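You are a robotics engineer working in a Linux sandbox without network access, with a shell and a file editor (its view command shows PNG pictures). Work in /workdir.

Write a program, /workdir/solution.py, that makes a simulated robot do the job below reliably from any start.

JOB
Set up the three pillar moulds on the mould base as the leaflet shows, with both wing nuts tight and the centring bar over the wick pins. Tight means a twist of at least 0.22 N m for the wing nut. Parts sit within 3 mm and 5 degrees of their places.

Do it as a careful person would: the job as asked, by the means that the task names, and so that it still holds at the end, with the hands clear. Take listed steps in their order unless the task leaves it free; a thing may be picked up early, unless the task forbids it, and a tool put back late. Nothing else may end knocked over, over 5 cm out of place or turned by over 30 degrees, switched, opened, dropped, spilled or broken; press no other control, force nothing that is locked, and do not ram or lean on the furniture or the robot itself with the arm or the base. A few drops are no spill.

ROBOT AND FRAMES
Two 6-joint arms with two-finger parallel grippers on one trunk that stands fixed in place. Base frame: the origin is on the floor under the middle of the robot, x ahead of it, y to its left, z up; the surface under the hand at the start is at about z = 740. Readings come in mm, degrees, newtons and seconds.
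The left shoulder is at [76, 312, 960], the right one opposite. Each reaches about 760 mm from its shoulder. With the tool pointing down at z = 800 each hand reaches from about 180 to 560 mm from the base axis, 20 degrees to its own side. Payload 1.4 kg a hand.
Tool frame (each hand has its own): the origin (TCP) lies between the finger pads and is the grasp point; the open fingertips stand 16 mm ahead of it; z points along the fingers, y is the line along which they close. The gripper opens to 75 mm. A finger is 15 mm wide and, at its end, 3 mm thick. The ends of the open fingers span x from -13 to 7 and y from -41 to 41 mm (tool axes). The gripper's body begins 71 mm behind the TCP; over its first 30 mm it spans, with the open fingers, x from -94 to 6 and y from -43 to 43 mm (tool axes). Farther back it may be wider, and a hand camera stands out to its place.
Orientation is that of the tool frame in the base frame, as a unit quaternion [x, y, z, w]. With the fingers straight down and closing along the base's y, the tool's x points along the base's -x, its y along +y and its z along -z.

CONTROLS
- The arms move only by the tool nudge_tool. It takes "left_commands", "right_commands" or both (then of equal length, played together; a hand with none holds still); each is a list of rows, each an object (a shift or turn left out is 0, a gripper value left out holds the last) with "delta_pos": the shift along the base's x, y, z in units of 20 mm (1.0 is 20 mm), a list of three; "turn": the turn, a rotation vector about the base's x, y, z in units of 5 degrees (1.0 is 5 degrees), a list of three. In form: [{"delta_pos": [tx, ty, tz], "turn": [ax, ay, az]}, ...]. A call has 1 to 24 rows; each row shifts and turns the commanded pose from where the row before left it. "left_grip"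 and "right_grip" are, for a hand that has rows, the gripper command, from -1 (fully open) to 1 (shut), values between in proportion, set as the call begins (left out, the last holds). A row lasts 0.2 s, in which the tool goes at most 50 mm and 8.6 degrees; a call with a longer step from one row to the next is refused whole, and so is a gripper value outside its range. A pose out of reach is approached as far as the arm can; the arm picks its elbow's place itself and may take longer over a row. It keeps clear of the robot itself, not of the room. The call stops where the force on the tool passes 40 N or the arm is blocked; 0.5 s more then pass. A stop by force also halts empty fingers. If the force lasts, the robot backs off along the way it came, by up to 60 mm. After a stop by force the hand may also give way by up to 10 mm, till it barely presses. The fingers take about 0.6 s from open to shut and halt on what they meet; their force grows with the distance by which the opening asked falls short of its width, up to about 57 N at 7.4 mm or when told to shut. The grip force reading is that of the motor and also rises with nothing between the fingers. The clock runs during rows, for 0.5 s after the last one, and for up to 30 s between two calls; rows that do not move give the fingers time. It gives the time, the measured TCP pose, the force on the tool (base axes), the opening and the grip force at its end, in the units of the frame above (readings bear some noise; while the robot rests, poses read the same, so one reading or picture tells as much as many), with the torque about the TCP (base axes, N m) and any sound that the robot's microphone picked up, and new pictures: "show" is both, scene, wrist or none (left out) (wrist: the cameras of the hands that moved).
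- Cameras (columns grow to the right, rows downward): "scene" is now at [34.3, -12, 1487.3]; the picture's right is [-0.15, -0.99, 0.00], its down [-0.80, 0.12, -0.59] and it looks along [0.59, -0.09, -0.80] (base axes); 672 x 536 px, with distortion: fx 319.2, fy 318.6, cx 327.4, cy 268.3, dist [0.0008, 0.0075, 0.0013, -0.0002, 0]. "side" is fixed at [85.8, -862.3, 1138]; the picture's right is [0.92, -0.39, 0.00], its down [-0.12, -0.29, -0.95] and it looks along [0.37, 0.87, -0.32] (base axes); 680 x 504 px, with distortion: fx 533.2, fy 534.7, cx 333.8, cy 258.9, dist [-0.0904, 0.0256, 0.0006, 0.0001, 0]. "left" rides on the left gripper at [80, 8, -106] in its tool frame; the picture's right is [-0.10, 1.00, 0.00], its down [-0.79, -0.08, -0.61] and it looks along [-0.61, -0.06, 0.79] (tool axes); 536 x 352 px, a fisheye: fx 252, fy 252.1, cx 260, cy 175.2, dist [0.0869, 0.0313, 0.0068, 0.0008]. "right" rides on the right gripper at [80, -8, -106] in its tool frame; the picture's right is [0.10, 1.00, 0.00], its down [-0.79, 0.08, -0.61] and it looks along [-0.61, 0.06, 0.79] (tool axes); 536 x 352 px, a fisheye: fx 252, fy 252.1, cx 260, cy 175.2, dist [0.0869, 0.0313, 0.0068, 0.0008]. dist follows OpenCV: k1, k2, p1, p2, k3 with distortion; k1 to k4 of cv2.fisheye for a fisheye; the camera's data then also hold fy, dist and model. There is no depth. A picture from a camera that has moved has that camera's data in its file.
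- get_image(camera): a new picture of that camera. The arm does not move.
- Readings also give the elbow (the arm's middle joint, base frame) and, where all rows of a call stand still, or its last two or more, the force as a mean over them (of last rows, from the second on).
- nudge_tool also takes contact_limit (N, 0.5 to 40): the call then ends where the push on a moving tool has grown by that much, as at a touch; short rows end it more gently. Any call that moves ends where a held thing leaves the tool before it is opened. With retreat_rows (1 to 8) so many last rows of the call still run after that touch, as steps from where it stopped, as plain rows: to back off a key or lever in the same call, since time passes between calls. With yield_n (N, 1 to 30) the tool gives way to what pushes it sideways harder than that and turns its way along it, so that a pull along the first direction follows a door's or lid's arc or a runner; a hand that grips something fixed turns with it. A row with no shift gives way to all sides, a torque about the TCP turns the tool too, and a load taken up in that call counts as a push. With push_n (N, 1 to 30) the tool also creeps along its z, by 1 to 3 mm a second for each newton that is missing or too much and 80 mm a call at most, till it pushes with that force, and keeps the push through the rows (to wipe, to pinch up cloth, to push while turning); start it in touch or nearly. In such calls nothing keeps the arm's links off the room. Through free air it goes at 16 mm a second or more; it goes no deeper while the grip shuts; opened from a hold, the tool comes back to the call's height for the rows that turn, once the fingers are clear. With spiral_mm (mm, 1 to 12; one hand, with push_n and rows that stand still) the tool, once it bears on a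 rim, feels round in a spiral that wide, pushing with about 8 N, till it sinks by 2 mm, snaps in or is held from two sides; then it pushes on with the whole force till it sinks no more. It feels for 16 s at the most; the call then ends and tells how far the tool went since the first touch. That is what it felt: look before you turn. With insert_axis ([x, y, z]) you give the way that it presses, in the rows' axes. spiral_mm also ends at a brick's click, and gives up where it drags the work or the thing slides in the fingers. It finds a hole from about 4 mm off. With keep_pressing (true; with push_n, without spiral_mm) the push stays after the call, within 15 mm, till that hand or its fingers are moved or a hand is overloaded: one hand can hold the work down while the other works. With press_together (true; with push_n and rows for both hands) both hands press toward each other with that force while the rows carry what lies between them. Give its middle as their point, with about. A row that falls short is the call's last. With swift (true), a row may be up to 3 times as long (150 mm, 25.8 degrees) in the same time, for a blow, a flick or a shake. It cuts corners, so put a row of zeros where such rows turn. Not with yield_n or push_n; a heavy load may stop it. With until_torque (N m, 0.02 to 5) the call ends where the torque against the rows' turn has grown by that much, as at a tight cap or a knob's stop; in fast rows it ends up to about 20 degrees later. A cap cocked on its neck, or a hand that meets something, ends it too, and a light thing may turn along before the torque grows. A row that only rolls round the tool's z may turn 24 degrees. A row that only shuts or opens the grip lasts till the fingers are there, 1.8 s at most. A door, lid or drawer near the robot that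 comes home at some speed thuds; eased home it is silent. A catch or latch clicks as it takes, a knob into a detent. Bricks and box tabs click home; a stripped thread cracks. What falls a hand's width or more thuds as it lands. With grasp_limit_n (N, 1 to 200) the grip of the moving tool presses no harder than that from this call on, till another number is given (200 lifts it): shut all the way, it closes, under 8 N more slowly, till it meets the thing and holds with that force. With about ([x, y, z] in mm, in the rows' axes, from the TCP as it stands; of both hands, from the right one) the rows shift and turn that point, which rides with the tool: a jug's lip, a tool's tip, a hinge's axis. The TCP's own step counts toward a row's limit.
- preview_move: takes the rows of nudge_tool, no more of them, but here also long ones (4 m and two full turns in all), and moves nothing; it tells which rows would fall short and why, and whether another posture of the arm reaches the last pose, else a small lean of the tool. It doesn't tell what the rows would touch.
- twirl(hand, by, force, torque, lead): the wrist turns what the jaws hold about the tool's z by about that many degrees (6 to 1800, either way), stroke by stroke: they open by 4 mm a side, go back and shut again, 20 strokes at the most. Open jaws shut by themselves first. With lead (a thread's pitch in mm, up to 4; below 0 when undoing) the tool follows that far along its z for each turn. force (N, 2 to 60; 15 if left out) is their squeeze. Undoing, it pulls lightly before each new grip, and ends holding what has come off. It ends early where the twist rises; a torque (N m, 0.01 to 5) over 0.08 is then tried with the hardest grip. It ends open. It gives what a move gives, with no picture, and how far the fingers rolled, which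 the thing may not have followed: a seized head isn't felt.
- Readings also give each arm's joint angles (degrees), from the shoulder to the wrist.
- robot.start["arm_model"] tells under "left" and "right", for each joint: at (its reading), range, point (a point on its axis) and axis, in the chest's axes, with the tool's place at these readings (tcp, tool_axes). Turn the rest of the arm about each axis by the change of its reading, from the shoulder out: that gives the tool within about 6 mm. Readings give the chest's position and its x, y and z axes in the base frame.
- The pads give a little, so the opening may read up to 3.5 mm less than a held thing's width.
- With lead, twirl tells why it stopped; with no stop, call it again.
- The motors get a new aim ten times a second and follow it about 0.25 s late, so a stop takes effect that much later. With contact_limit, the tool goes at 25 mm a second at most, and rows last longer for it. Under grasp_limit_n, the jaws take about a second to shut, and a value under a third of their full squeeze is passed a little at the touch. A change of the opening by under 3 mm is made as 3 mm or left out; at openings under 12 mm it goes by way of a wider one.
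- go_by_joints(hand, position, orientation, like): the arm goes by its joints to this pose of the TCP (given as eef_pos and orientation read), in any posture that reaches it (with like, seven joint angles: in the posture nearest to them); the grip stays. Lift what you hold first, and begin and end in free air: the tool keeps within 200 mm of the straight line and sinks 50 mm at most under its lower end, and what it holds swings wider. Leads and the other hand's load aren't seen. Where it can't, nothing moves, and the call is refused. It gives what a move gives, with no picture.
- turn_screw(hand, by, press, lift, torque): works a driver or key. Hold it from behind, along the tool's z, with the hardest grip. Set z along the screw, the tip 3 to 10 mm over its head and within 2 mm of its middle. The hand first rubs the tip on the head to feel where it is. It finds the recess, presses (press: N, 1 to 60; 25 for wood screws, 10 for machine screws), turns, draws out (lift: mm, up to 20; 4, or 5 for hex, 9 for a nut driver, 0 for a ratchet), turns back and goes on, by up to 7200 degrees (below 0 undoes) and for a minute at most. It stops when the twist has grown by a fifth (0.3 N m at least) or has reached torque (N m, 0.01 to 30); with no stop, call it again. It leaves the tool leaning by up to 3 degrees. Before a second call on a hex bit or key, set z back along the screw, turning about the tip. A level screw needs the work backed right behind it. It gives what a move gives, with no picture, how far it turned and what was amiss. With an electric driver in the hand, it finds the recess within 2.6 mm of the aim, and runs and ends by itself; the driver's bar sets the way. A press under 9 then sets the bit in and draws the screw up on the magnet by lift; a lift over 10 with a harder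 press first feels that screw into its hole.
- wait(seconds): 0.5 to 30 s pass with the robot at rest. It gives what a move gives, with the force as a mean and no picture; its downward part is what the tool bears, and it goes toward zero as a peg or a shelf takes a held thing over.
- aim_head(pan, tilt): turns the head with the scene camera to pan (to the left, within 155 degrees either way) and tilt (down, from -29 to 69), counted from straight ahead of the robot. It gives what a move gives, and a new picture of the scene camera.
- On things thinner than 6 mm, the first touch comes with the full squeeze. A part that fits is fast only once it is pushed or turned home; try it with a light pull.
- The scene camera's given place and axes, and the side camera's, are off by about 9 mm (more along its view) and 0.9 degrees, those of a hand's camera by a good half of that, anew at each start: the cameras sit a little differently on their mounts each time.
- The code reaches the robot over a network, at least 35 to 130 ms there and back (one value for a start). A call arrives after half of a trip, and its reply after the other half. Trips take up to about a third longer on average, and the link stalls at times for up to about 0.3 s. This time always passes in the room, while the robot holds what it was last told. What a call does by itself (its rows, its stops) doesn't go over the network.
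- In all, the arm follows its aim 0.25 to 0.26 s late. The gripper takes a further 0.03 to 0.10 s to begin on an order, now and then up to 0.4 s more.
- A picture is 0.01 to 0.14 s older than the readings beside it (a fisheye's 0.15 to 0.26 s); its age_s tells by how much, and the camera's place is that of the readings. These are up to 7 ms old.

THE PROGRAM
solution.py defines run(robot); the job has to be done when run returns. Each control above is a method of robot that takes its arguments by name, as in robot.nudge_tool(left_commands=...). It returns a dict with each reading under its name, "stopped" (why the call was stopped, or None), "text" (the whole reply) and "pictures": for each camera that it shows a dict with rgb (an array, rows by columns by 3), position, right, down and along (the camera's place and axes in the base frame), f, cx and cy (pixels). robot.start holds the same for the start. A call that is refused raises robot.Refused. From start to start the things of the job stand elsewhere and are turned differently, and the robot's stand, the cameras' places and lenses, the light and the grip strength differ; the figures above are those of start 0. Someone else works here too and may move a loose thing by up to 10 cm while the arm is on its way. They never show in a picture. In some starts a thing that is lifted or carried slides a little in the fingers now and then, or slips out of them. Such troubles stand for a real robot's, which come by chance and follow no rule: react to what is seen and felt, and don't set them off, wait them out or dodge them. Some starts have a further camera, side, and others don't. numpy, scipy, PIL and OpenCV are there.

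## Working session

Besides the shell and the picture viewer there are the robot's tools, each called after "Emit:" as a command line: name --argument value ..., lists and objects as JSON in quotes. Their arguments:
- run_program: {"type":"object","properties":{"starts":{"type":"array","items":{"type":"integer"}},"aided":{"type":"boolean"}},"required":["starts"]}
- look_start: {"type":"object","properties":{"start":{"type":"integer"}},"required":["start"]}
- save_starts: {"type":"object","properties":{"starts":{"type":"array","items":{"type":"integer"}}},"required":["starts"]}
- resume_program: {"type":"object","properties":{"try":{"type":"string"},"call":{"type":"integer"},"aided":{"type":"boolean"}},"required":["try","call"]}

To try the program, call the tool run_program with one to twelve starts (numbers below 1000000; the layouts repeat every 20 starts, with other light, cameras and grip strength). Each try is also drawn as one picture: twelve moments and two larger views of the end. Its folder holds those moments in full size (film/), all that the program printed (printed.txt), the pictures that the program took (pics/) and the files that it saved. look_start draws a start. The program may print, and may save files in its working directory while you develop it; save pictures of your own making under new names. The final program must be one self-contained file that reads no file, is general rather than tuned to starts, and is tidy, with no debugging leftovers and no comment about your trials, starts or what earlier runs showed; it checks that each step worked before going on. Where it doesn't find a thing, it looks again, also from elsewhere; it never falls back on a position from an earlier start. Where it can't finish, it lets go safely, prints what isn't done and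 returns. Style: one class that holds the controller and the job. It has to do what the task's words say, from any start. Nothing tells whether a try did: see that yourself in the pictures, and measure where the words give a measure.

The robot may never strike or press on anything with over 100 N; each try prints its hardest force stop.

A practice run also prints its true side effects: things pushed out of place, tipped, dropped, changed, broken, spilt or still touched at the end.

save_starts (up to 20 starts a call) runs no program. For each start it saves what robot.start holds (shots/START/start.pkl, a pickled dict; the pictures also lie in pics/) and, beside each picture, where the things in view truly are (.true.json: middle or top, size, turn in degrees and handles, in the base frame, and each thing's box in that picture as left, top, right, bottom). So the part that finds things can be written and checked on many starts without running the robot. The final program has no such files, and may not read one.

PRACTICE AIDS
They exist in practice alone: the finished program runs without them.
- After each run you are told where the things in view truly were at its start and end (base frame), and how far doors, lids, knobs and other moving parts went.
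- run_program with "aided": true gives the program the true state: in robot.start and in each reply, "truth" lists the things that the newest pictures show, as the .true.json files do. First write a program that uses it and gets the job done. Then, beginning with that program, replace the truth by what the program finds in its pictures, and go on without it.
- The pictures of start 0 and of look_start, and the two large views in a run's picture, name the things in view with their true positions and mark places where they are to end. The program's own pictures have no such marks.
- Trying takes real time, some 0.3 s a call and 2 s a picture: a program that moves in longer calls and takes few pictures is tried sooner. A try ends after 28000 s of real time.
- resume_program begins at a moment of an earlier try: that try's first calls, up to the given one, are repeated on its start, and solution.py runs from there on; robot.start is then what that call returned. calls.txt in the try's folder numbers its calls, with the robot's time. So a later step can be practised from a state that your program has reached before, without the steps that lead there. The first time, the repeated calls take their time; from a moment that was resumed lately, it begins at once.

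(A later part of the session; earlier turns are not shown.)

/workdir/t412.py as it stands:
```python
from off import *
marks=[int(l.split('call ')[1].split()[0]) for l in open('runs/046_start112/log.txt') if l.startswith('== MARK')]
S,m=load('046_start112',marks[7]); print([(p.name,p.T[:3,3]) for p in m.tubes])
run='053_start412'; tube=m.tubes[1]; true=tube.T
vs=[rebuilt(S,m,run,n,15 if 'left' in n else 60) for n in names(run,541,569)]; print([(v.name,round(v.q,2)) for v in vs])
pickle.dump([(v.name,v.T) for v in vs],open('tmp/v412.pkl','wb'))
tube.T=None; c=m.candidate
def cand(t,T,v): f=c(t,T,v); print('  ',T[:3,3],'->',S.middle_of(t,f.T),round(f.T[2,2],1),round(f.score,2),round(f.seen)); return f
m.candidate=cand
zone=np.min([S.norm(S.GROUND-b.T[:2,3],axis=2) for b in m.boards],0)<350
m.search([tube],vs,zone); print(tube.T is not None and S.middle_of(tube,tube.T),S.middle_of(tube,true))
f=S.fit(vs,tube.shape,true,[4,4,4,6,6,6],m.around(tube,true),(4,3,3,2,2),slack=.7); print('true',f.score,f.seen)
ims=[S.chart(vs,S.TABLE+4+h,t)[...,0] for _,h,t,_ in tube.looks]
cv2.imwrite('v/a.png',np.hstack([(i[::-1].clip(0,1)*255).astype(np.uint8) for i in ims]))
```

```bash
cd /workdir && cat src/find.py src/seek.py; (timeout 500 python t412.py)
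```

```text
from ctl import *
#--
    # Finding

    def level_under(self, P):
        """The height of the table, board, base or seated plate under the points."""
        z = np.full(len(P), TABLE)
        for mark in self.landmarks + [self.plate] * bool(self.plate.seated):
            if mark.T is not None:
                Q = put(inv(mark.T), P)
                for b in mark.blocks[mark.blocks[:, 6] == 0]:
                    z[(abs(Q[:, :2] - b[:2]) < b[3:5]).all(1)] = (mark.T[2, 3] if mark.grasps else TABLE) + b[2] + b[5]
        return z

    def laid(self, part, T):
        """The nearest pose in which the part rests flat, and whether it then lies wholly on one level."""
        if part.kind == 'pin' and abs(T[2, 2]) > .8:
            return frame([*T[:2, 3], BOARD + 2], T[:3, :3]), True
        if part.kind == 'tube' and T[2, 2] < -.7:
            T = T @ part.same[-1]
        lean = min(part.leans, key=lambda a: abs(np.degrees(np.arccos(T[2, 2])) - a))
        way = np.cross(Z, T[:3, 2]) if lean else T[:3, 0]
        if lean and part.kind == 'nut':
            way = T[:3, 0] * np.sign(T[:3, 0] @ way)
        flat = frame(R=spin(Z, angle(Z, X, way))) @ resting(part, turn(X * lean))
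        flat = frame((middle_of(part, T) - middle_of(part, flat)) * [1, 1, 0]) @ flat
        levels = self.level_under(put(flat, np.concatenate([s.edges[:, :3] for s in part.shape])))
        return frame(Z * levels.max()) @ flat, np.ptp(levels) < 1

    def tumble(self, part, middle, views):
        """Find how a nut lies, by trying all ways against the spans of its silhouettes."""
        ways, sightings = unit(ring(1, 0, n=16))[:, :2].T, []
        for v in views:
            brass = v.channels[..., 4] > 120 * BRASSY
            _, labels, _, centres = cv2.connectedComponentsWithStats(brass.astype(np.uint8))
            scale = v.f[0] / norm(v.T[:3, 3] - middle)
            near = norm(centres - pixel(v, middle), axis=1) < 20 * scale
            uv = np.argwhere(np.isin(labels, 1 + np.flatnonzero(near[1:])))[:, ::-1]
            if len(uv) > 60 * scale ** 2:
                sightings.append((v, (uv @ ways).max(0) + .5))
        if len(sightings) < 2:
            return Bag(T=frame(middle), score=0., seen=0.)
        across = [np.eye(3) - np.outer(*[ray(v, ways @ span / 8)] * 2) for v, span in sightings]
        middle = np.linalg.solve(sum(across) + np.eye(3) / 1e3,
                                 sum(a @ v.T[:3, 3] for a, (v, _) in zip(across, sightings)) + middle / 1e3)
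        R = Rotation.random(4000, random_state=1).as_matrix()
        points = np.concatenate([s.points[::1 + len(s.points) // 20] for s in part.shape])
        centre = points[(points @ R[:, 0].T).argmax(0)].mean(0)
        points = (points - centre) @ R.swapaxes(1, 2) + middle
        misses = [(pixel(v, points) @ ways).max(1) - span for v, span in sightings]
        cost = sum(((m - m @ ways.T @ ways / 8) ** 2).mean(1) for m in misses)
        guesses = [frame(middle, R[i]) @ frame(-centre) for i in np.argsort(cost)[:8]]
        return best_of(fit(views, part.shape, T, [3] * 3 + [15] * 3, (), (4, 3, 3, 2, 2), slack=.5) for T in guesses)

    def candidate(self, thing, T, views):
        """Fit a thing whose footprint has been seen at T."""
        if thing.kind == 'nut':
            return self.tumble(thing, T[:3, 3] + (BOARD + 4) * Z, views)
        T = frame(TABLE * Z) @ T
        if not thing.grasps:
            f = fit(views, thing.shape, slide(views, thing.shape, T, 12), [20, 20, 10, 1, 1, 4], (), (6, 5, 3, 2, 2), T)
            f.T = frame(at_height(views[0], pixel(views[0], f.T[:3, 3]), TABLE), heading(f.T))
            return f
        T[2, 3] += self.level_under(middle_of(thing, T)[None])[0] - TABLE + 9 * (thing.kind == 'plate')
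        others = self.around(thing, T)
        guesses = [slide(views, thing.shape, S, 12, others, turns=(-8, 0, 8), level=True)
                   for S in ([T, T @ ROUND[12]] if thing.kind == 'plate' else [T])]
        return best_of(fit(views, thing.shape, S, [4, 4, 4, 6, 6, 6], others, (4, 3, 3, 2, 2), slack=.7)
                       for S in guesses)

    def search(self, things, views, zone):
        """Find things of one kind in a zone of the table, by their footprints first and then by their edges."""
        found, first = [], things[0]
        for known in self.things:
            may_bear = known is self.base and first.kind in ('seal', 'nut', 'plate')
            if known.T is not None and first.grasps and not may_bear:
                zone = zone & (distance(known, np.insert(GROUND, 2, BOARD + 10, axis=2)) > 0)
        for k, (_, height, tint, _) in enumerate(first.looks):
            field = chart(views, TABLE + 4 + height, tint)
            for thing in things[:1] if first.kind in ('nut', 'pin') else things:
                lean, _, _, yaws = thing.looks[k]
                rest = resting(thing, turn(X * lean)) if thing.footprint is None else frame()
                footprint = put(rest, corners(thing))[:, :2] if thing.footprint is None else np.array(thing.footprint)
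                for likeness, T in matches(field, footprint, yaws, zone, len(things) + 5):
                    f = self.candidate(thing, T @ rest, views)
                    f.worth = f.score * min(1, f.seen / 60) + .15 * min(likeness, 1.4)
                    found += [(f, t) for t in things if t.name == thing.name or t.kind == 'pin']
        for f, thing in sorted(found, key=lambda pair: -pair[0].worth):
            middle = middle_of(thing, f.T)[None]
            taken = any(t.T is not None and distance(t, middle)[0] < (0 if t.kind == 'board' else 4)
                        for t in self.things if t.kind != 'board' or t.kind != thing.kind)
            phantom = any(norm(f.T[:3, 3] - p) < 12 for p in thing.phantoms)
            if thing.T is None and f.worth > thing.sure and not taken and not phantom:
                thing.T = f.T

    def find_bench(self):
        """Find the base, the boards and what stands behind them with the head's camera."""
        x, y = np.moveaxis(GROUND, 2, 0)
        for pan, tilt in (-8, 58), (-25, 52), (12, 52), (-8, 45):
            self.call('aim_head', pan=pan, tilt=tilt)
            picture = self.now['pictures']['scene']
            views = [make_view(picture, colour_cast(picture))]
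            if self.base.T is None:
                self.search([self.base], views, x < 700)
            if self.base.T is not None:
                ahead, left = self.base.T[:2, 3]
                zones = y > left + 100, y < left - 100, x > ahead + 90, x > ahead + 90
                for thing, zone in zip(self.boards + self.furniture, zones):
                    if thing.T is None:
                        self.search([thing], views, zone)
            if all(t.T is not None for t in self.landmarks + self.furniture):
                break
        if any(t.T is None for t in self.landmarks):
            raise Setback('the base and the boards are not all in sight')
        self.shelf.T = frame(self.boards[0].T[:3, 3])
        self.rack_pins()

    def rack_pins(self):
        """Expect the loose pins in the rack on the seal board."""
        for pin, y in zip(self.pins, self.slots):
            if not pin.seated:
                pin.T = self.boards[0].T @ frame([91.5, y, 11])

    def miss_moved(self, views, skip=None):
        """Forget the loose parts that the views should show and do not."""
        for part in self.parts:
            if part.T is not None and not part.seated and part is not skip:
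                others = self.around(part, part.T)
                found = fit(views, part.shape, part.T, [4, 4, 3, 8, 8, 8], others, (6, 4, 3, 2, 2), slack=1)
                if found.seen > 200 and found.score < .25:
                    part.T, self.changed = None, True

    def survey(self, afresh):
        """Look over the table from above and find the loose parts; afresh, from new sides and trusting nothing."""
        self.floor, views = TALL, []
        middles = [mark.T[:3, 3] + afresh * self.chance.uniform(-70, 70, 3) * [1, 1, 0]
                   for mark in self.boards + [self.base] * afresh]
        for part in self.parts:
            if afresh and not part.seated:
                part.T = None
        self.rack_pins()
        for middle in middles:
            arm = self.nearest(middle)
            for i, T in enumerate(self.outlooks(arm, middle, 5)):
                self.travel(arm, T, 35)
                views.append(self.look(arm, middle, 12 if i else 6))
        for thing in self.furniture:
            if thing.T is not None:
                T = slide(views, thing.shape, thing.T, 24, turns=(-4, -2, 0, 2, 4), level=True)
                found = fit(views, thing.shape, T, [9, 9, .3, .2, .2, 3], reaches=(6, 4, 3, 2), slack=2)
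                thing.T = found.T if found.score > .8 * thing.sure else thing.T
        self.miss_moved(views)
        zone = np.min([norm(GROUND - middle[:2], axis=2) for middle in middles], 0) < 350
        for kind in ('plate', 'seal', 'nut', 'tube', 'bar', 'pin'):
            lost = [p for p in self.parts if p.kind == kind and p.T is None]
            if lost:
                self.search(lost, views, zone)
        self.floor, self.changed = TABLE, False

    def locate(self, part):
        """Make sure that the part's place is known, and that of the others after a change."""
        for again in range(4):
            if part.T is None or self.changed:
                self.survey(again > 0)
            if part.T is None:
                part.phantoms = []
        if part.T is None:
            raise LookupError(f'the {part.name} is nowhere to be seen')

    def two_views(self, middle, skip=None):
        """Close views of a point from two sides."""
        arm = self.nearest(middle)
        poses = self.vantages(arm, middle, (80, 110, 140), 20)
        if not len(poses):
            raise Setback('it lies out of reach')
        eyes = (poses @ arm.mount)[:, :3, 3]
        sights = unit(eyes - middle)
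        lines, n = np.linspace(eyes, middle + 0 * eyes, 30, axis=1)[:, :-3], len(poses)
        cost = np.interp(self.least_gap(lines, 0, skip), [0, 20], [2, 0])
        cost += np.arange(n) / n + norm(eyes - middle, axis=1) / 200 + self.chance.uniform(0, .2, n)
        views = []
        for i in cost.argmin(), (cost + 5 * np.maximum(sights @ sights[cost.argmin()], .6)).argmin():
            self.travel(arm, poses[i])
            views.append(self.look(arm, middle, 12 if views else 5))
        return views

    def slid(self, part, views, found):
        """The better fit, if there is one, of a long part that has been slid along itself, which few edges show."""
        length = max((found.T[:3, :3] * np.ptp(corners(part), axis=0)).T * [1, 1, 0], key=norm)
        if norm(length) < 70:
            return found
        others = self.around(part, found.T)
        rival = max((fit(views, part.shape, frame(s * unit(length)) @ found.T, [3] * 6, others, (5, 3, 2), slack=.5)
                     for s in range(-104, 105, 6) if abs(s) > 7), key=lambda f: (f.score - .4) * f.seen)
        better = (rival.score - .4) * rival.seen > max(found.score - .3, .1) * found.seen
        return rival if better and norm((rival.T - found.T)[:3, 3]) > 12 else found

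    def inspect(self, part):
        """Look at a loose part from two sides and find how it lies."""
        views = self.two_views(middle_of(part, part.T), part)
        first, middle = part.T, middle_of(part, part.T)
        fits = [self.tumble(part, middle, views)] if part.kind == 'nut' else []
        for part.T in self.laid(part, first)[0], first:
            fits.append(self.refit(part, views, 12, [6, 6, 3, 8, 8, 8], .5))
        if max(f.score for f in fits) < .5:
            part.T = slide(views, part.shape, first, 45, self.around(part, first), turns=range(-15, 16, 5), level=True)
            fits.append(self.refit(part, views, 6, [6, 6, 3, 8, 8, 8], .5))
        found = self.slid(part, views, best_of(fits))
        T, even = self.laid(part, found.T)
        flat = fit(views, part.shape, T, [4, 4, .5, .4, .4, 6], self.around(part, T), (5, 4, 3, 2, 2), slack=.7)
        part.T = flat.T if flat.score > found.score - (.15 if even else .02) else found.T
        self.miss_moved(views, part)
        if max(flat.score, found.score) < .35:
            part.T, part.phantoms = None, [*part.phantoms, first[:3, 3]]
        if part.T is None or self.changed:
            raise Setback('things are not where they were')
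from shapes import *
#--
# Charts of the table

CELL = 2.
GROUND = np.dstack(np.meshgrid(np.arange(150, 900, CELL), np.arange(-820, 640, CELL)))


def colour_cast(pic):
    """The camera's colour cast, judged by the table top, which is the greenest wide thing in sight."""
    v = make_view(pic)
    uv = pixel(v, np.insert(GROUND[::5, ::5].reshape(-1, 2), 2, TABLE, axis=1))
    colours = sample(cv2.blur(v.rgb.astype(np.float32), (5, 5)), uv[((uv > 3) & (uv < v.size - 4)).all(1)])
    colours = colours[(colours.max(1) > 70) & (colours.max(1) < 245)]
    colours /= colours.sum(1, keepdims=True)
    order = np.argsort(colours[:, 1] - colours[:, 0])
    return np.median(colours[order[len(order) * 7 // 10:]], 0) / [.322, .347, .331]


def chart(views, z, tint):
    """The views laid on the level z and merged into one map of a tint and of the edges' direction."""
    P = np.insert(GROUND, 2, z, axis=2)
    total, weights = 0, .05
    for v in views:
        uv = pixel(v, P)
        sight = v.T[:3, 3] - P
        sharpness = np.clip(400 * sight[..., 2] / (sight * sight).sum(2), 0, 1) ** 2
        weight = (sample(np.pad(v.free[2:-2, 2:-2], 2), uv) * sharpness)[..., None]
        shown = np.dstack([sample(tint_map(v, tint).clip(0, 1), uv), grain(sample(v.channels[..., :3], uv))])
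        total, weights = total + shown * weight, weights + weight
    field = (total / weights).astype(np.float32)
    if tint in ('red', 'gold'):
        field[..., 1:] *= np.minimum(2 * cv2.dilate(field[..., 0], np.ones((9, 9))), 1)[..., None]
    return field


def matches(field, footprint, yaws, zone, count):
    """The places in a zone, with their turns, at which a footprint fits a chart best."""
    half = int(norm(footprint, axis=1).max() / CELL) + 8
    best, turns = np.zeros((2,) + zone.shape)
    for yaw in yaws:
        mask = np.zeros((2 * half + 1,) * 2, np.uint8)
        points = (footprint @ spin(Z, yaw)[:2, :2].T / CELL + half) * 16
        cv2.fillConvexPoly(mask, cv2.convexHull(points.astype(np.int32)), 255, cv2.LINE_AA, 4)
        band = cv2.dilate(mask, cv2.getStructuringElement(cv2.MORPH_ELLIPSE, (13, 13))) - mask
        edges = grain(cv2.GaussianBlur(mask / 4., (0, 0), .8))
        kernel = np.dstack([mask / mask.sum() - .7 * band / band.sum(), edges * 2 / norm(edges, axis=2).sum()])
        score = sum(cv2.filter2D(field[..., i], -1, kernel[..., i], borderType=cv2.BORDER_CONSTANT) for i in range(3))
        best, turns = np.maximum(score, best), np.where(score > best, yaw, turns)
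    peaks = np.argwhere(zone & (best > .25) & (best == cv2.dilate(best, np.ones((11, 11)))))
    peaks = peaks[np.argsort(-best[tuple(peaks.T)])[:count]]
    return [(best[i, j], frame([*GROUND[i, j], 0], spin(Z, turns[i, j]))) for i, j in peaks]
[('large tube', array([ 539.9, -154.1,  763. ])), ('medium tube', array([624.4, 134. , 760.8])), ('small tube', array([411.6, 111.2, 749.8]))]
[('541_left', np.float64(0.65)), ('544_left', np.float64(0.66)), ('547_left', np.float64(0.67)), ('550_left', np.float64(0.7)), ('553_left', np.float64(0.7)), ('557_right', np.float64(0.71)), ('560_right', np.float64(0.72)), ('563_right', np.float64(0.72)), ('566_right', np.float64(0.75)), ('569_right', np.float64(0.7))]
   [258. 352.   0.] -> [250.  334.3 779.4] 1.0 0.15 525
   [ 508. -738.    0.] -> [ 534.6 -766.3  782.5] 1.0 0.08 350
   [ 284. -300.    0.] -> [ 272.7 -314.5  783. ] 1.0 0.14 755
   [258. 330.   0.] -> [251.2 333.8 780. ] 1.0 0.15 524
   [210. 350.   0.] -> [242.6 333.5 779. ] 1.0 0.13 538
   [378. 388.   0.] -> [382.3 356.5 778.9] 1.0 0.06 561
   [ 434. -522.   21.] -> [ 455.7 -519.   765.1] -0.0 0.28 993
   [ 400. -522.   21.] -> [ 440.7 -519.1  766.7] -0.0 0.35 908
   [ 326. -522.   21.] -> [ 371.7 -519.7  765.3] 0.0 0.4 933
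   [ 504. -418.   21.] -> [ 536.1 -419.4  762.2] -0.1 0.32 1168
   [ 504. -522.   21.] -> [ 556.9 -517.   772.1] 0.1 0.34 1069
   [ 516. -522.   21.] -> [ 563.5 -517.   771.6] 0.1 0.26 902
   [625.8 144.7  16.1] -> [644.3 130.6 781.9] 0.6 0.18 723
   [ 634.  -345.4   16.1] -> [ 649.3 -370.8  780.3] 0.6 0.21 1177
   [ 467.5 -761.2   16.1] -> [ 476.  -801.2  782.8] 0.7 0.31 315
   [ 635.5 -344.8   16.1] -> [ 640.7 -325.6  784.8] 0.6 0.22 1309
   [ 631.5 -360.8   16.1] -> [ 657.9 -327.6  778. ] 0.6 0.22 1226
   [ 417.8 -523.3   16.1] -> [ 448.1 -515.3  791.6] 0.6 0.24 1349
False [663.3 143.5 761. ]
true 0.7116815241928915 856.5655835828302
```

View /workdir/v/a.png

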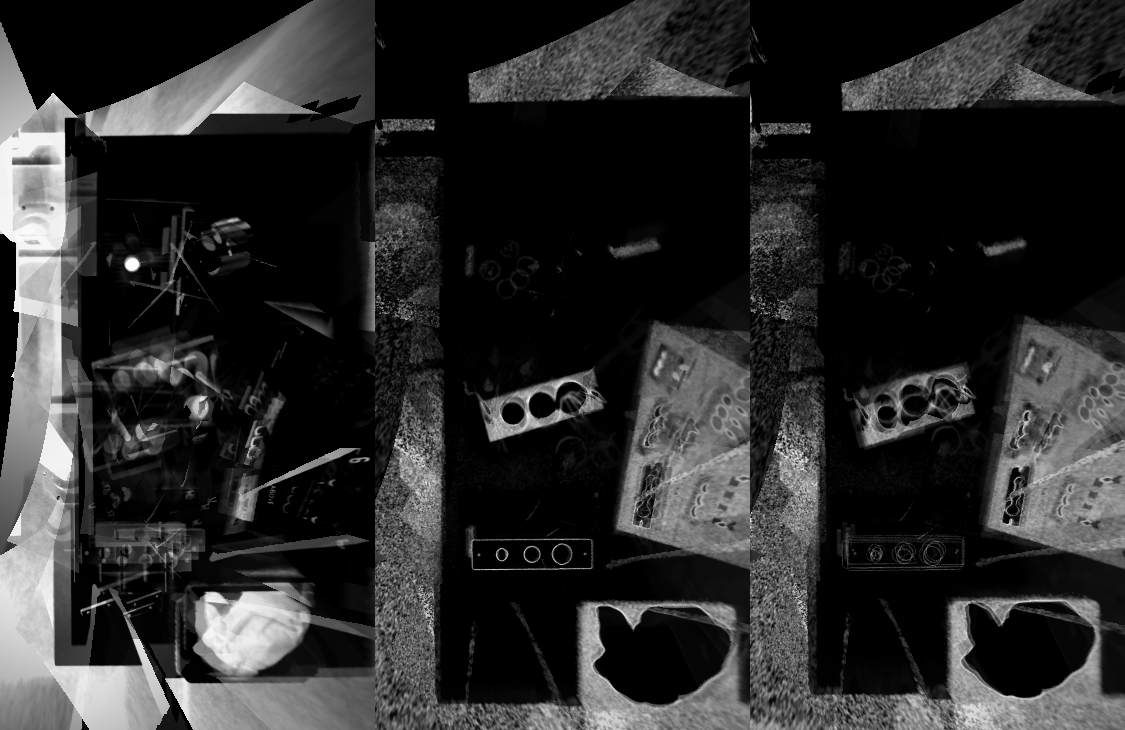

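```bash
cd /workdir && cat src/shapes.py src/vis.py
```

```text
from kin import *
#--
# The things

TABLE, BOARD = 740., 749.  # heights of their tops
SIZES = {'large': (60, 28.5), 'medium': (0, 24.5), 'small': (-60, 20.5)}  # place along the base, the seal's radius
HOLES = np.array([x * X for x, _ in SIZES.values()])
POST, PITCH = 106., 1.25  # the posts' places along the base, and their thread
DECK, FLOOR, SEAL_FLOOR, PIN_FOOT, SHOULDER, STUD = 20., 18.5, 22.5, 5., 101.8, 116.  # heights over the base's foot
ROUND = frames(np.zeros(3), spin(Z, np.arange(0, 360, 15)))
PIN_TIP = [rod(2, -22, 0, pitch=1.5)]


def block(xs, ys, zs):
    return [np.mean(xs), np.mean(ys), np.mean(zs), np.ptp(xs) / 2, np.ptp(ys) / 2, np.ptp(zs) / 2, 0]


def drum(r, z0, z1, x=0.):
    return [x, 0, (z0 + z1) / 2, r, r, (z1 - z0) / 2, 1]


def make_thing(kind, shape, blocks, **more):
    """A thing with its shape for the cameras, its blocks to keep clear of, and its pose T once that is known.

    looks: how it may show on the table (lean, height, tint, turns); sure: the score from which it counts as found.
    Parts also have home, their place on the base; same, the motions that leave them alike; grasps and pinches;
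    force, of the grip; give, how far they may shift in it; rise and mouth, the heights over home at which they are
    clear of all and at which they begin to go in; push and shake, with which they are pressed home."""
    usual = dict(kind=kind, name=kind, shape=shape, blocks=np.array(blocks, float), slope=np.eye(3), T=None,
                 footprint=None, sure=.6, leans=[0], grasps=[], pinches=[], flat=False, push=4, shake=3,
                 give=[1.2, .3, 1.2, .7, 1.5, .7], seated=False, tried=[], phantoms=[])
    return Bag(**{**usual, **more})


def grasp(at, tilt, width, yaw=0., pad=(-2, 0, 5), cost=0.):
    """A way to hold a part: the pads' point lies at a point of the part, the tool leans about its closing line."""
    R = pointing(yaw, tilt)
    return Bag(T=frame(at - R @ pad, R), pad=np.array(pad, float), width=width, gape=16, touch=False, rough=False,
               twist=frame(), cost=cost + ((tilt - 8) / 25) ** 2)


def tip_grasp(at, tilt, width, yaw=0., cost=0., middle=False):
    """A grasp with the very tips, whose lowest corner comes down to the point's height."""
    x = np.interp(tilt, [-40, 0, 40], [-7, -2.5, 3] if middle else [-6.5, -1, 5.5])
    lift = max((6.5 - x) * np.sin(np.radians(tilt)), (-7.6 - x) * np.sin(np.radians(tilt)))
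    return grasp(at + Z * lift, tilt, width, yaw, (x, 0, 16), cost)


def corners(part):
    return np.concatenate([s.points for s in part.shape if s.sign > 0])


def middle_of(part, T):
    return put(T, Z * np.ptp(corners(part)[:, 2]) / 2)


def resting(part, R):
    """The pose of a part that rests on the origin, turned by R."""
    T = frame(R=R)
    points = put(T, corners(part))
    return frame(-np.r_[(points.min(0) + points.max(0))[:2] / 2, points[:, 2].min()]) @ T


def screwed(axis, degrees):
    """The motions of a nut that is screwed down by these angles on an upright stud through a point."""
    degrees = np.asarray(degrees, float)
    R = spin(Z, -degrees)
    return frames(axis - R @ axis - np.multiply.outer(degrees / 360 * PITCH, Z), R)


def make_base():
    shape = [box((-120, 120), (-41.8, 41.8), (0, DECK))]
    blocks = [block((-120, 120), (-42, 42), (0, DECK))]
    for x, r in SIZES.values():
        shape += [rod(r + 1.1, 16.75, DECK, x, sign=-1, style=None),
                  rod(r + 1.1, 18.74, 18.75, x, sign=0, style='line'),
                  rod(2.3, 6, 16.75, x, sign=-1, style='top')]
    for x in (-POST, POST):
        shape += [rod(8.75, DECK, SHOULDER, x), rod(3.8, SHOULDER, 113.5, x)]
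        blocks += [drum(9, DECK, SHOULDER, x), drum(4, SHOULDER, STUD, x)]
    return make_thing('base', shape, blocks, looks=[(0, 14, 'grey', range(0, 180, 4))])


def make_board(name, *ledges):
    sides = [((-130, 130), (-110, 110), (0, 9)), *ledges]
    return make_thing('board', [box(*s, pitch=6) for s in sides], [block(xs, ys, (0, zs[1])) for xs, ys, zs in sides],
                      name=name, looks=[(0, 5, 'wood', range(-15, 16, 3))])


def make_leaflet():
    sheet = [(x + t, y, z) for x, z in ((0, 0), (147, 258)) for t in (0, 2) for y in (-210, 210)]
    return make_thing('leaflet', [solid(sheet, pitch=8, style='limb')], [block((-6, 200), (-215, 215), (-10, 305))],
                      slope=turn(29.7 * Y), footprint=[(x, y) for x in (0, 60) for y in (-212, 212)],
                      looks=[(0, -4, 'grey', range(-24, 25, 3))])


def make_tray():
    shape = [box((-154, 154), (-105, 105), (0, 39), pitch=8, style='top')]
    return make_thing('tray', shape, [block((-155, 155), (-106, 106), (0, 43)), block((-135, 135), (-86, 86), (0, 58))],
                      footprint=ring(1, 0)[:, :2] * [130, 90], looks=[(0, 30, 'red', [0])], sure=.52)


def make_seal(size):
    x, r = SIZES[size]
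    shape = [rod(r, 0, 13, tint='red'), rod(2.4, 0, 4, sign=-1, style=None), rod(r - 3.2, 4, 13, sign=-1, style=None)]
    grasps = [tip_grasp(np.array([0, side * (r - 1.6), 6.]), tilt, 3, middle=True)
              for side in (-1, 1) for tilt in (-24, -12, 0, 12, 24, 36, 46)]
    return make_thing('seal', shape, [drum(r, 0, 13)], name=size + ' seal', home=frame([x, 0, FLOOR]), same=ROUND,
                      grasps=grasps, pinches=[([(0, 0, 6)] * 2, Y, 2 * r)], force=20, give=[2.5, .4, 1.2, 2, 2, .5],
                      rise=7, mouth=1.5, looks=[(0, 13, 'red', [0])])


def make_pin(size):
    grasps = [grasp(Z * z, tilt, 4, cost=(z - 70) / 8) for tilt in range(6, 67, 10) for z in (70, 85, 100)]
    grasps += [grasp(Z * 120, tilt, 4, pad=(-2, 0, 10), cost=20) for tilt in range(0, 61, 15)]
    lying = frame(R=turn(Y * 90))
    for tilt in (-45, -33, -22, 0):
        g = tip_grasp(put(lying, Z * 85) - 2 * Z, tilt, 4, 180, cost=16)
        g.T, g.touch = inv(lying) @ g.T, True
        grasps.append(g)
    return make_thing('pin', [rod(2, 0, 126)], [drum(2, 0, 126)], name=size + ' wick pin',
                      home=frame([SIZES[size][0], 0, PIN_FOOT]),
                      same=np.r_[ROUND, ROUND @ frame(Z * 126, turn(X * 180))],
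                      grasps=grasps, pinches=[([Z * 30, Z * 96], Y, 4)], flat=True, force=200,
                      rise=31, mouth=17.5, push=22, leans=[0, 90], looks=[(90, 2, 'grey', range(0, 180, 3))])


def make_tube(size):
    x, r = SIZES[size]
    shape = [rod(r - 3.55, 0, 80, style='limb'), rod(r - 5.05, 0, 80, sign=-1)]
    grasps = [grasp(Z * 67, tilt, 2 * r - 8) for tilt in range(-48, 85, 12)]
    looks = [(0, 84, 'shade', [0]), (90, r - 6, 'grey', range(0, 180, 10)), (50, 35, 'grey', range(0, 360, 20))]
    return make_thing('tube', shape, [drum(r - 4, 0, 77)], name=size + ' tube', home=frame([x, 0, SEAL_FLOOR]),
                      same=np.r_[ROUND, ROUND @ frame(Z * 80, turn(X * 180))],
                      grasps=grasps, pinches=[([Z * 8, Z * 72], Y, 2 * r - 8)], force=15,
                      rise=122, mouth=9, shake=5, leans=[0, 90], looks=looks)


def make_plate():
    shape = [box((-118, 118), (-28, 28), (0, 6))]
    shape += [rod(r - 6.5, 0, 6, x, sign=-1) for x, r in SIZES.values()]
    shape += [rod(4.5, 0, 6, x, sign=-1) for x in (-POST, POST)]
    grasps = [tip_grasp(np.array([x, 0, -4.]), tilt, 56, yaw, cost=12 + (x / 25) ** 2)
              for x in (-25, 0, 25) for tilt in (-15, 0, 15, 30) for yaw in (0, 180)]
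    grasps += [tip_grasp(np.array([27.85, 0, 0]), tilt, 23, yaw, middle=True)
               for tilt in (-12, 0, 12, 24) for yaw in (90, 270)]
    return make_thing('plate', shape, [block((-118, 118), (-28, 28), (0, 6))], name='clamp plate',
                      home=frame(Z * SHOULDER), same=np.array([np.eye(4), frame(Z * 6, turn(X * 180))]),
                      grasps=grasps, pinches=[([(-100, 0, 3), (100, 0, 3)], Y, 56)], flat=True, force=40,
                      rise=42, mouth=14, shake=5, looks=[(0, 18, 'blue', range(0, 180, 3))])


def make_nut(x):
    wing = [(7.35, .2), (14.5, 5.2), (19.3, 12), (18.7, 18.6), (12.7, 19.8), (7.8, 17.3), (5.3, 9.6)]
    shape = [solid(np.r_[ring(7.35, .1, n=24), ring(6, 10, n=24)], tint='brass', pitch=1.5)]
    shape += [solid([(side * a, y, z) for a, z in wing for y in (-1.4, 1.4)], tint='brass', pitch=1.5)
              for side in (-1, 1)]
    grasps = [tip_grasp(Z * 7., tilt, 39, 90) for tilt in (-12, 0, 15, 27, 38, 48, 56)]
    grasps += [tip_grasp(Z * 3., tilt, 14, cost=8, middle=True) for tilt in (0, 15, 27, 38, 48)]
    for side in (-1, 1):
        rest = frame(R=turn(X * 116 * side))
        for tilt in (-35, -30, -15, 0, 15, 30, 42, 47):
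            g = tip_grasp(put(rest, Z * 15) - 3 * Z, tilt, 39, 90)
            g.T, g.touch, g.cost = inv(rest) @ g.T, True, g.cost / 3
            grasps.append(g)
    pinches = [([Z * 13, Z * 16], X, 39), ([Z * 8] * 2, Z, 19), ([Z * 4] * 2, Y, 14)]
    return make_thing('nut', shape, [drum(7.5, 0, 10), block((-19.7, 19.7), (-1.5, 1.5), (3, 20))], name='wing nut',
                      home=frame([x, 0, STUD]), same=ROUND[::12], grasps=grasps, pinches=pinches, flat=True, force=25,
                      rise=12, mouth=1, tight=False, leans=[0, 116],
                      footprint=ring(12, 0)[:, :2], sure=.35, looks=[(0, 8, 'gold', [0])])


def make_bar():
    shape = [box((-76, 76), (-8, 8), (0, 12), pitch=2)]
    for x, _ in SIZES.values():
        shape += [rod(2.4, 9.4, 12, x, r1=4.5, sign=-1, style='top'), rod(2.4, 0, 9.4, x, sign=-1, style=None)]
    grasps = [tip_grasp(np.array([x, 0, 2.5]), tilt, 16, cost=(x / 40) ** 2)
              for x in (-30, 0, 30) for tilt in (-15, 0, 15, 30, 42)]
    return make_thing('bar', shape, [block((-76, 76), (-8, 8), (0, 12))], name='centring bar',
                      home=frame(Z * (SHOULDER + 6)), same=ROUND[::12],
                      grasps=grasps, pinches=[([(-68, 0, 6), (68, 0, 6)], Y, 16)], force=200,
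                      give=[1.5, .3, 1.2, .7, 5, .7], rise=36,
                      looks=[(0, z, 'wood', range(0, 180, 3)) for z in (10, 24)])
"""Sets up three pillar moulds on their base: seals, wick pins, tubes, clamp plate, wing nuts and centring bar.

Things are found by fitting the edges of their shapes to the pictures. The arms and hand cameras are first calibrated
against the base and the two boards, and each later picture of one of these corrects the hand's place again.
Lengths are in mm, angles in degrees; T is a 4 x 4 pose, R a rotation, P an array of points and q a posture.
"""
from functools import lru_cache
from types import SimpleNamespace as Bag

import cv2
import numpy as np
from numpy.linalg import norm
from scipy.optimize import least_squares
from scipy.spatial import ConvexHull
from scipy.spatial.transform import Rotation

X, Y, Z = np.eye(3)


# Geometry

def unit(v):
    v = np.asarray(v, float)
    return v / (norm(v, axis=-1, keepdims=True) + 1e-12)


def cross(a, b):
    """The cross product along the last axis; for small arrays much quicker than numpy's."""
    return a[..., [1, 2, 0]] * b[..., [2, 0, 1]] - a[..., [2, 0, 1]] * b[..., [1, 2, 0]]


def turn(v):
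    """Rotation matrix of a rotation vector in degrees."""
    return cv2.Rodrigues(np.radians(np.asarray(v, float)))[0]


def turn_of(R):
    """Rotation vectors in degrees of one or many rotation matrices."""
    return np.degrees([cv2.Rodrigues(M)[0] for M in R.reshape(-1, 3, 3)]).reshape(R.shape[:-1])


def frame(p=(0, 0, 0), R=None):
    T = np.eye(4)
    T[:3, 3] = p
    if R is not None:
        T[:3, :3] = R
    return T


def inv(T):
    return frame(-T[:3, 3] @ T[:3, :3], T[:3, :3].T)


def put(T, P):
    """The points P of the frame T in outer axes."""
    return np.asarray(P, float) @ T[:3, :3].T + T[:3, 3]


def moved(T, d):
    """T shifted by d[:3] and turned by d[3:] about its own origin, in outer axes."""
    return frame(T[:3, 3] + d[:3], turn(d[3:]) @ T[:3, :3])


def gap(A, B):
    """The d with moved(B, d) == A."""
    return np.concatenate([(A - B)[..., :3, 3], turn_of(A[..., :3, :3] @ B[..., :3, :3].swapaxes(-1, -2))], -1)


def spin(axis, degrees):
    """Rotation matrices about one axis for an array of angles."""
    x, y, z = axis
    K = np.array([[0, -z, y], [z, 0, -x], [-y, x, 0]])
    a = np.radians(degrees)[..., None, None]
    return np.eye(3) + np.sin(a) * K + (1 - np.cos(a)) * (K @ K)


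def angle(axis, a, b):
    """The angle from a to b about the axis, in degrees."""
    return np.degrees(np.arctan2(cross(a, b) @ axis, (a * b).sum(-1) - (a @ axis) * (b @ axis)))


def heading(T):
    """The turn of a pose about the vertical, without its lean."""
    return spin(Z, angle(Z, X, T[:3, 0]))


def wrap(degrees, period=360):
    return (degrees + period / 2) % period - period / 2


def frames(p, R):
    """An array of poses from arrays of places and axes."""
    T = np.zeros(np.broadcast_shapes(np.shape(p)[:-1], np.shape(R)[:-2]) + (4, 4))
    T[..., :3, :3], T[..., :3, 3], T[..., 3, 3] = R, p, 1
    return T


def spread(*axes):
    """All combinations of the given values, one flat array for each axis."""
    return [a.ravel() for a in np.meshgrid(*(np.asarray(a, float) for a in axes), indexing='ij')]


# Shapes and how cameras see them

BRASSY = .56
CHANNELS = {None: [1, 1, 1, 0, 0], 'red': [0, 0, 0, 1, 0], 'brass': [0, 0, 0, 0, 1]}


def solid(points, sign=1, style='step', pitch=3.0, tint=None):
    """A convex body (sign 1) or cavity (sign -1) with sample points along its edges."""
    points = np.asarray(points, float)
    hull = ConvexHull(points)
    normals = hull.equations[:, :3]
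    rows = []
    for i, face in enumerate(hull.simplices):
        for k, j in enumerate(hull.neighbors[i]):
            if j > i and normals[i] @ normals[j] < .99999:
                a, b = points[np.delete(face, k)]
                length = norm(b - a)
                n = max(1, round(length / pitch))
                rows += [np.r_[a + (b - a) * (s + .5) / n, (b - a) / length, normals[i], normals[j], length / n]
                         for s in range(n)]
    return Bag(sign=sign, style=style, tint=tint, planes=np.unique(hull.equations.round(5), axis=0),
               edges=np.array(rows), points=points[hull.vertices], centre=points.mean(0),
               reach=norm(points - points.mean(0), axis=1).max())


def ring(r, z, x=0., n=None):
    """Points on a level circle."""
    a = np.linspace(0, 2 * np.pi, n or (48 if r > 12 else 24 if r > 3 else 16), endpoint=False)
    r = r / np.cos(a[1] / 2) ** .7
    return np.c_[x + r * np.cos(a), r * np.sin(a), z + 0 * a]


def rod(r, z0, z1, x=0., r1=None, **more):
    """An upright cylinder or cone."""
    low = ring(r, z0, x)
    return solid(np.r_[low, ring(r1 or r, z1, x, len(low))], **more)


def box(xs, ys, zs, **more):
    return solid([(x, y, z) for x in xs for y in ys for z in zs], **more)


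def depth_in(solids, P, D, start=.15, end=None):
    """How much material the rays P + t D pass for t from start to end."""
    total = np.zeros(len(P))
    end = np.full(len(P), 1e4) if end is None else end
    for s in solids:
        w = s.centre - P
        near = np.flatnonzero((w * w).sum(1) - (w * D).sum(1) ** 2 < s.reach ** 2)
        if len(near):
            rate = D[near] @ s.planes[:, :3].T
            t = -(P[near] @ s.planes[:, :3].T + s.planes[:, 3]) / np.where(abs(rate) < 1e-9, 1e-9, rate)
            t0 = np.maximum(np.where(rate <= -1e-9, t, -1e9).max(1), start)
            t1 = np.minimum(np.where(rate > -1e-9, t, 1e9).min(1), end[near])
            total[near] += s.sign * np.maximum(t1 - t0, 0)
    return total


def make_view(pic, white=1.):
    """A picture with its camera, freed of the colour cast, and the channels in which edges are sought."""
    rgb = pic['rgb']
    axes = Rotation.from_matrix(np.array([pic['right'], pic['down'], pic['along']], float).T).as_matrix()
    v = Bag(rgb=rgb, T=frame(pic['position'], axes), f=(pic['f'], pic.get('fy', pic['f'])),
            c=(pic['cx'], pic['cy']), k=list(pic.get('dist', [0] * 5)),
            fish=pic.get('model') == 'fisheye', size=np.array(rgb.shape[1::-1]))
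    v.smooth = cv2.GaussianBlur((rgb / white).astype(np.float32), (0, 0), .6)
    v.level = float(np.percentile(v.smooth[..., 1], 80))
    r, g, b = np.moveaxis(v.smooth, 2, 0) * (180 / v.level)
    v.channels = np.dstack([(r + g + b) / 3, 1.6 * (r - g), 1.1 * ((r + g) / 2 - b),
                            *(np.minimum(tint_map(v, tint), 1.1) * 120 for tint in ('red', 'brass'))])
    v.free = np.ones(rgb.shape[:2], np.uint8)
    return v


def tint_map(v, tint):
    """How well each pixel answers to a tint, from about 0 to about 1."""
    r, g, b = np.moveaxis(v.smooth, 2, 0)
    total = r + g + b + .15 * v.level
    if tint == 'brass':
        brass = (np.minimum(r, g) - b) / total / .24
        glare = np.clip((v.rgb[..., 1].astype(np.float32) - 218) / 55, 0, 1)
        patches = cv2.connectedComponents((brass + glare > BRASSY).astype(np.uint8))[1]
        share = np.bincount(patches.ravel(), (brass > BRASSY).ravel()) / np.maximum(np.bincount(patches.ravel()), 1)
        return brass + glare * (share > .1)[patches]
    return {'red': lambda: (r - g) / total / .33,
            'blue': lambda: (b - r) / total / .3,
            'wood': lambda: np.minimum((r - b) / total / .1, 3 - 4 * tint_map(v, 'red')),
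            'grey': lambda: np.minimum(1.3 - (2 * g - r - b) / total / .03, 2 - abs(r - b) / total / .04),
            'gold': lambda: (tint_map(v, 'brass') - .5) / .2,
            'shade': lambda: 2 - g / v.level / .4}[tint]()


def lens(v, C):
    """Pixels of points given in the camera's frame."""
    k, (x, y, z) = v.k, np.moveaxis(C, -1, 0)
    if v.fish:
        r = np.sqrt(x * x + y * y) + 1e-9
        t = np.minimum(np.arctan2(r, z), 1.6)
        tt = t * t
        m = t * (1 + tt * (k[0] + tt * (k[1] + tt * (k[2] + tt * k[3])))) / r
        x, y = x * m, y * m
    else:
        x, y = np.clip([x, y] / np.maximum(z, 1), -2, 2)
        rr = x * x + y * y
        m = 1 + rr * (k[0] + rr * (k[1] + rr * k[4]))
        x, y = x * m + 2 * k[2] * x * y + k[3] * (rr + 2 * x * x), y * m + 2 * k[3] * x * y + k[2] * (rr + 2 * y * y)
    return np.stack([x * v.f[0] + v.c[0], y * v.f[1] + v.c[1]], -1)


def pixel(v, P):
    """Pixels of points given in the base frame."""
    return lens(v, put(inv(v.T), P))


def ray(v, uv):
    """The direction of sight through a pixel."""
    uv = np.asarray(uv, float)
    w = (uv - v.c) / v.f
    for _ in range(40):
        r = norm(w, axis=-1, keepdims=True) + 1e-9
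        C = np.concatenate([w * np.sin(r) / r, np.cos(r)] if v.fish else [w, r * 0 + 1], -1)
        w = w + .5 * (uv - lens(v, C * 100)) / v.f
    return unit(C) @ v.T[:3, :3].T


def at_height(v, uv, z):
    """The point of the level z that a pixel shows."""
    d = ray(v, uv)
    return v.T[:3, 3] + d * ((z - v.T[2, 3]) / np.minimum(d[..., 2], -.05))[..., None]


def sample(image, uv):
    """The values of an image at an array of pixels."""
    flat = uv.reshape(-1, 2).astype(np.float32)
    flat = np.r_[flat, np.zeros((-len(flat) % 512, 2), np.float32)].reshape(-1, 512, 2)
    out = cv2.remap(image, flat, None, cv2.INTER_LINEAR, borderMode=cv2.BORDER_REPLICATE)
    return out.reshape((-1,) + image.shape[2:])[:uv.size // 2].reshape(uv.shape[:-1] + image.shape[2:])


def edges_seen(v, shape, T, bodies):
    """The edge points of a shape at T that the view should show; of a tinted shape only its silhouette."""
    eye = put(inv(T), v.T[:3, 3])
    rows = []
    for s in shape:
        if s.style:
            e = s.edges
            d = eye - e[:, :3]
            limb = (d * e[:, 6:9]).sum(1) * (d * e[:, 9:12]).sum(1) < 0
            sharp = (e[:, 6:9] * e[:, 9:12]).sum(1) < .8
            keep = limb if s.tint or s.style == 'limb' else sharp | (limb & (s.sign > 0))
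            if s.style in ('line', 'top'):
                keep = e[:, 2] > s.points[:, 2].max() - .01
            e = e[keep]
            manner = np.tile([s.style == 'line', *CHANNELS[s.tint]], (len(e), 1))
            rows.append(np.c_[put(T, e[:, :3]), e[:, 3:6] @ T[:3, :3].T, e[:, 12], manner])
    e = np.concatenate(rows)
    uv = pixel(v, e[:, :3])
    ok = ((uv > 3) & (uv < v.size - 4)).all(1)
    ok[ok] = v.free[tuple(uv[ok, ::-1].round().astype(int).T)] > 0
    for body, at in bodies:
        Q = put(inv(at), e[ok, :3])
        D = put(inv(at), v.T[:3, 3]) - Q
        start = -300 if body is shape and shape[0].tint else .15
        ok[ok] = depth_in(body, Q, unit(D), start, norm(D, axis=1)) < .3
    return e[ok]


def outline(v, shape, T, others=(), mates=()):
    """What the view should show of a shape at T and of the mates that are fixed to it, with the others in the way."""
    bodies = [(shape, T), *((mate, T @ at) for mate, at in mates)]
    e = np.concatenate([edges_seen(v, *body, [*bodies, *others]) for body in bodies])
    uv = pixel(v, e[:, :3])
    along = pixel(v, e[:, :3] + .1 * e[:, 3:6]) - uv
    return Bag(P=put(inv(T), e[:, :3]), uv=uv, normal=unit(along[:, ::-1] * [1, -1]), line=e[:, 7] > 0,
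               channels=e[:, 8:], span=np.minimum(norm(along, axis=1) * 10 * e[:, 6], 6))


def profiles(v, o, reach):
    """Edge strength across each outline point, every half pixel."""
    s = np.arange(-2 * reach - 3, 2 * reach + 3.1) / 2
    along = o.normal[:, ::-1] * [1, -1]
    uv = o.uv[:, None, None] + o.normal[:, None, None] * s[:, None, None] + along[:, None, None] * np.c_[[-1, 0, 1]]
    I = sample(v.channels, uv).mean(2) * o.channels[:, None]
    step = norm(I[:, 4:-2] - I[:, 2:-4], axis=2)
    dip = np.maximum(np.minimum(I[:, 6:, 0], I[:, :-6, 0]) - I[:, 3:-3, 0], 0)
    dip = np.where(dip > 0, (I[:, 6:, 0] + I[:, :-6, 0]) / 2 - I[:, 3:-3, 0], 0)
    return s[3:-3], np.where(o.line[:, None], dip, step)


def match(v, o, reach):
    """The nearest clear edge across each outline point: its offset in pixels and its weight."""
    s, g = profiles(v, o, reach)
    mid, before, after = g[:, 1:-1], g[:, :-2], g[:, 2:]
    worth = (mid >= before) * (mid > after) * mid / (mid + 12) * np.exp(-(s[1:-1] / reach) ** 2)
    i = np.arange(len(g)), worth.argmax(1)
    offset = s[1:-1][i[1]] + .25 * (after[i] - before[i]) / np.maximum(2 * mid[i] - before[i] - after[i], 1e-3)
    weight = (worth[i] > 0) * mid[i] ** 2 / (mid[i] ** 2 + 36)
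    return np.clip(offset, -reach, reach), weight


def fit(views, shape, T, doubt, others=(), reaches=(5, 3, 2, 2), prior=None, slack=.01, mates=()):
    """Move the shape till its edges lie on those in the views.

    doubt is how far (mm, degrees) the prior may be off; each view may be shifted by about slack mm."""
    prior = T if prior is None else prior
    n = 6 + 2 * len(views)
    stiff = np.diag([0] * 6 + [(norm(v.T[:3, 3] - T[:3, 3]) / v.f[0] / slack) ** 2 for v in views for _ in 'uv'])
    stiff[:6, :6] = np.diag(1 / np.array(doubt, float) ** 2) if np.ndim(doubt) == 1 else np.linalg.inv(doubt)
    shifts = np.zeros((len(views), 2))
    for reach in reaches:
        rows, misses, weights, spans = [], [], [], []
        for i, v in enumerate(views):
            o = outline(v, shape, T, others, mates)
            if len(o.P) > 5:
                A = np.zeros((len(o.P), n))
                A[:, :6] = np.transpose([((pixel(v, put(moved(T, d), o.P)) - o.uv) * o.normal).sum(1) * 20
                                         for d in np.eye(6) / 20])
                A[:, 6 + 2 * i:8 + 2 * i] = o.normal
                o.uv = o.uv + shifts[i]
                offset, weight = match(v, o, reach)
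                rows, misses, weights, spans = rows + [A], misses + [-offset], weights + [weight], spans + [o.span]
        if not rows:
            return Bag(T=T, score=0., seen=0., info=stiff[:6, :6])
        A, r, weight, span = map(np.concatenate, (rows, misses, weights, spans))
        d = np.zeros(n)
        for soft in (reach / 2, reach / 3, reach / 4, reach / 5):
            w = .5 * weight * span / (1 + ((r + A @ d) / soft) ** 2)
            info = A.T @ (A * w[:, None]) + stiff
            d = -np.linalg.solve(info, A.T @ (w * r) + stiff @ np.r_[gap(T, prior), shifts.ravel()])
        T, shifts = moved(T, d[:6]), shifts + d[6:].reshape(-1, 2)
    return Bag(T=T, score=(weight * span) @ np.exp(-(r + A @ d) ** 2) / span.sum(), seen=span.sum(),
               info=np.linalg.inv(np.linalg.inv(info)[:6, :6]))


def best_of(fits):
    return max(fits, key=lambda f: f.score)


def grain(image):
    """Edge direction as a doubled-angle vector that saturates with contrast."""
    gx, gy = (cv2.Sobel(image, -1, *d).reshape(image.shape[:2] + (-1,)) / 8 for d in ((1, 0), (0, 1)))
    return np.dstack([(gx * gx - gy * gy).sum(2), 2 * (gx * gy).sum(2)]) / ((gx * gx + gy * gy).sum(2) + 30)[..., None]


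def slide(views, shape, T, reach, others=(), mates=(), turns=(0,), level=False):
    """The pose that the views bear out best within reach pixels, across the line of sight or on the level."""
    outlines = [outline(v, shape, T, others, mates) for v in views]
    P = np.concatenate([o.P for o in outlines])
    if len(P) < 6:
        return T
    middle, last = put(T, P).mean(0), views[-1]
    axis = Z if level else unit(middle - last.T[:3, 3])
    across = unit(np.cross(axis, X if level else last.T[:3, 1]))
    a, b, spins = spread(*[np.arange(-reach, reach + .1, 1.5)] * 2, turns)
    R = spin(axis, spins)
    shifts = (np.outer(a, across) + np.outer(b, np.cross(axis, across))) * norm(middle - last.T[:3, 3]) / last.f[0]
    poses, votes = frames(middle + shifts - R @ middle, R) @ T, 0
    stride = 1 + len(P) // 400
    for v, o in zip(views, outlines):
        if len(o.P):
            if not hasattr(v, 'grain'):
                v.grain = cv2.GaussianBlur(grain(v.channels[..., :3]) * v.free[..., None], (0, 0), 1.2)
            doubled = np.c_[o.normal[:, 0] ** 2 - o.normal[:, 1] ** 2, 2 * o.normal.prod(1)] * o.span[:, None]
            points = np.insert(o.P, 3, 1, axis=1)[::stride].astype(np.float32)
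            batches = np.array_split((inv(v.T) @ poses)[:, :3].swapaxes(1, 2).astype(np.float32), 1 + len(poses) // 400)
            grains = (sample(v.grain, lens(v, points @ B)).reshape(len(B), -1) for B in batches)
            votes = votes + np.concatenate([g @ doubled[::stride].ravel() for g in grains])
    return poses[np.argmax(votes * (1 - .15 * (a * a + b * b) / reach ** 2))]
```

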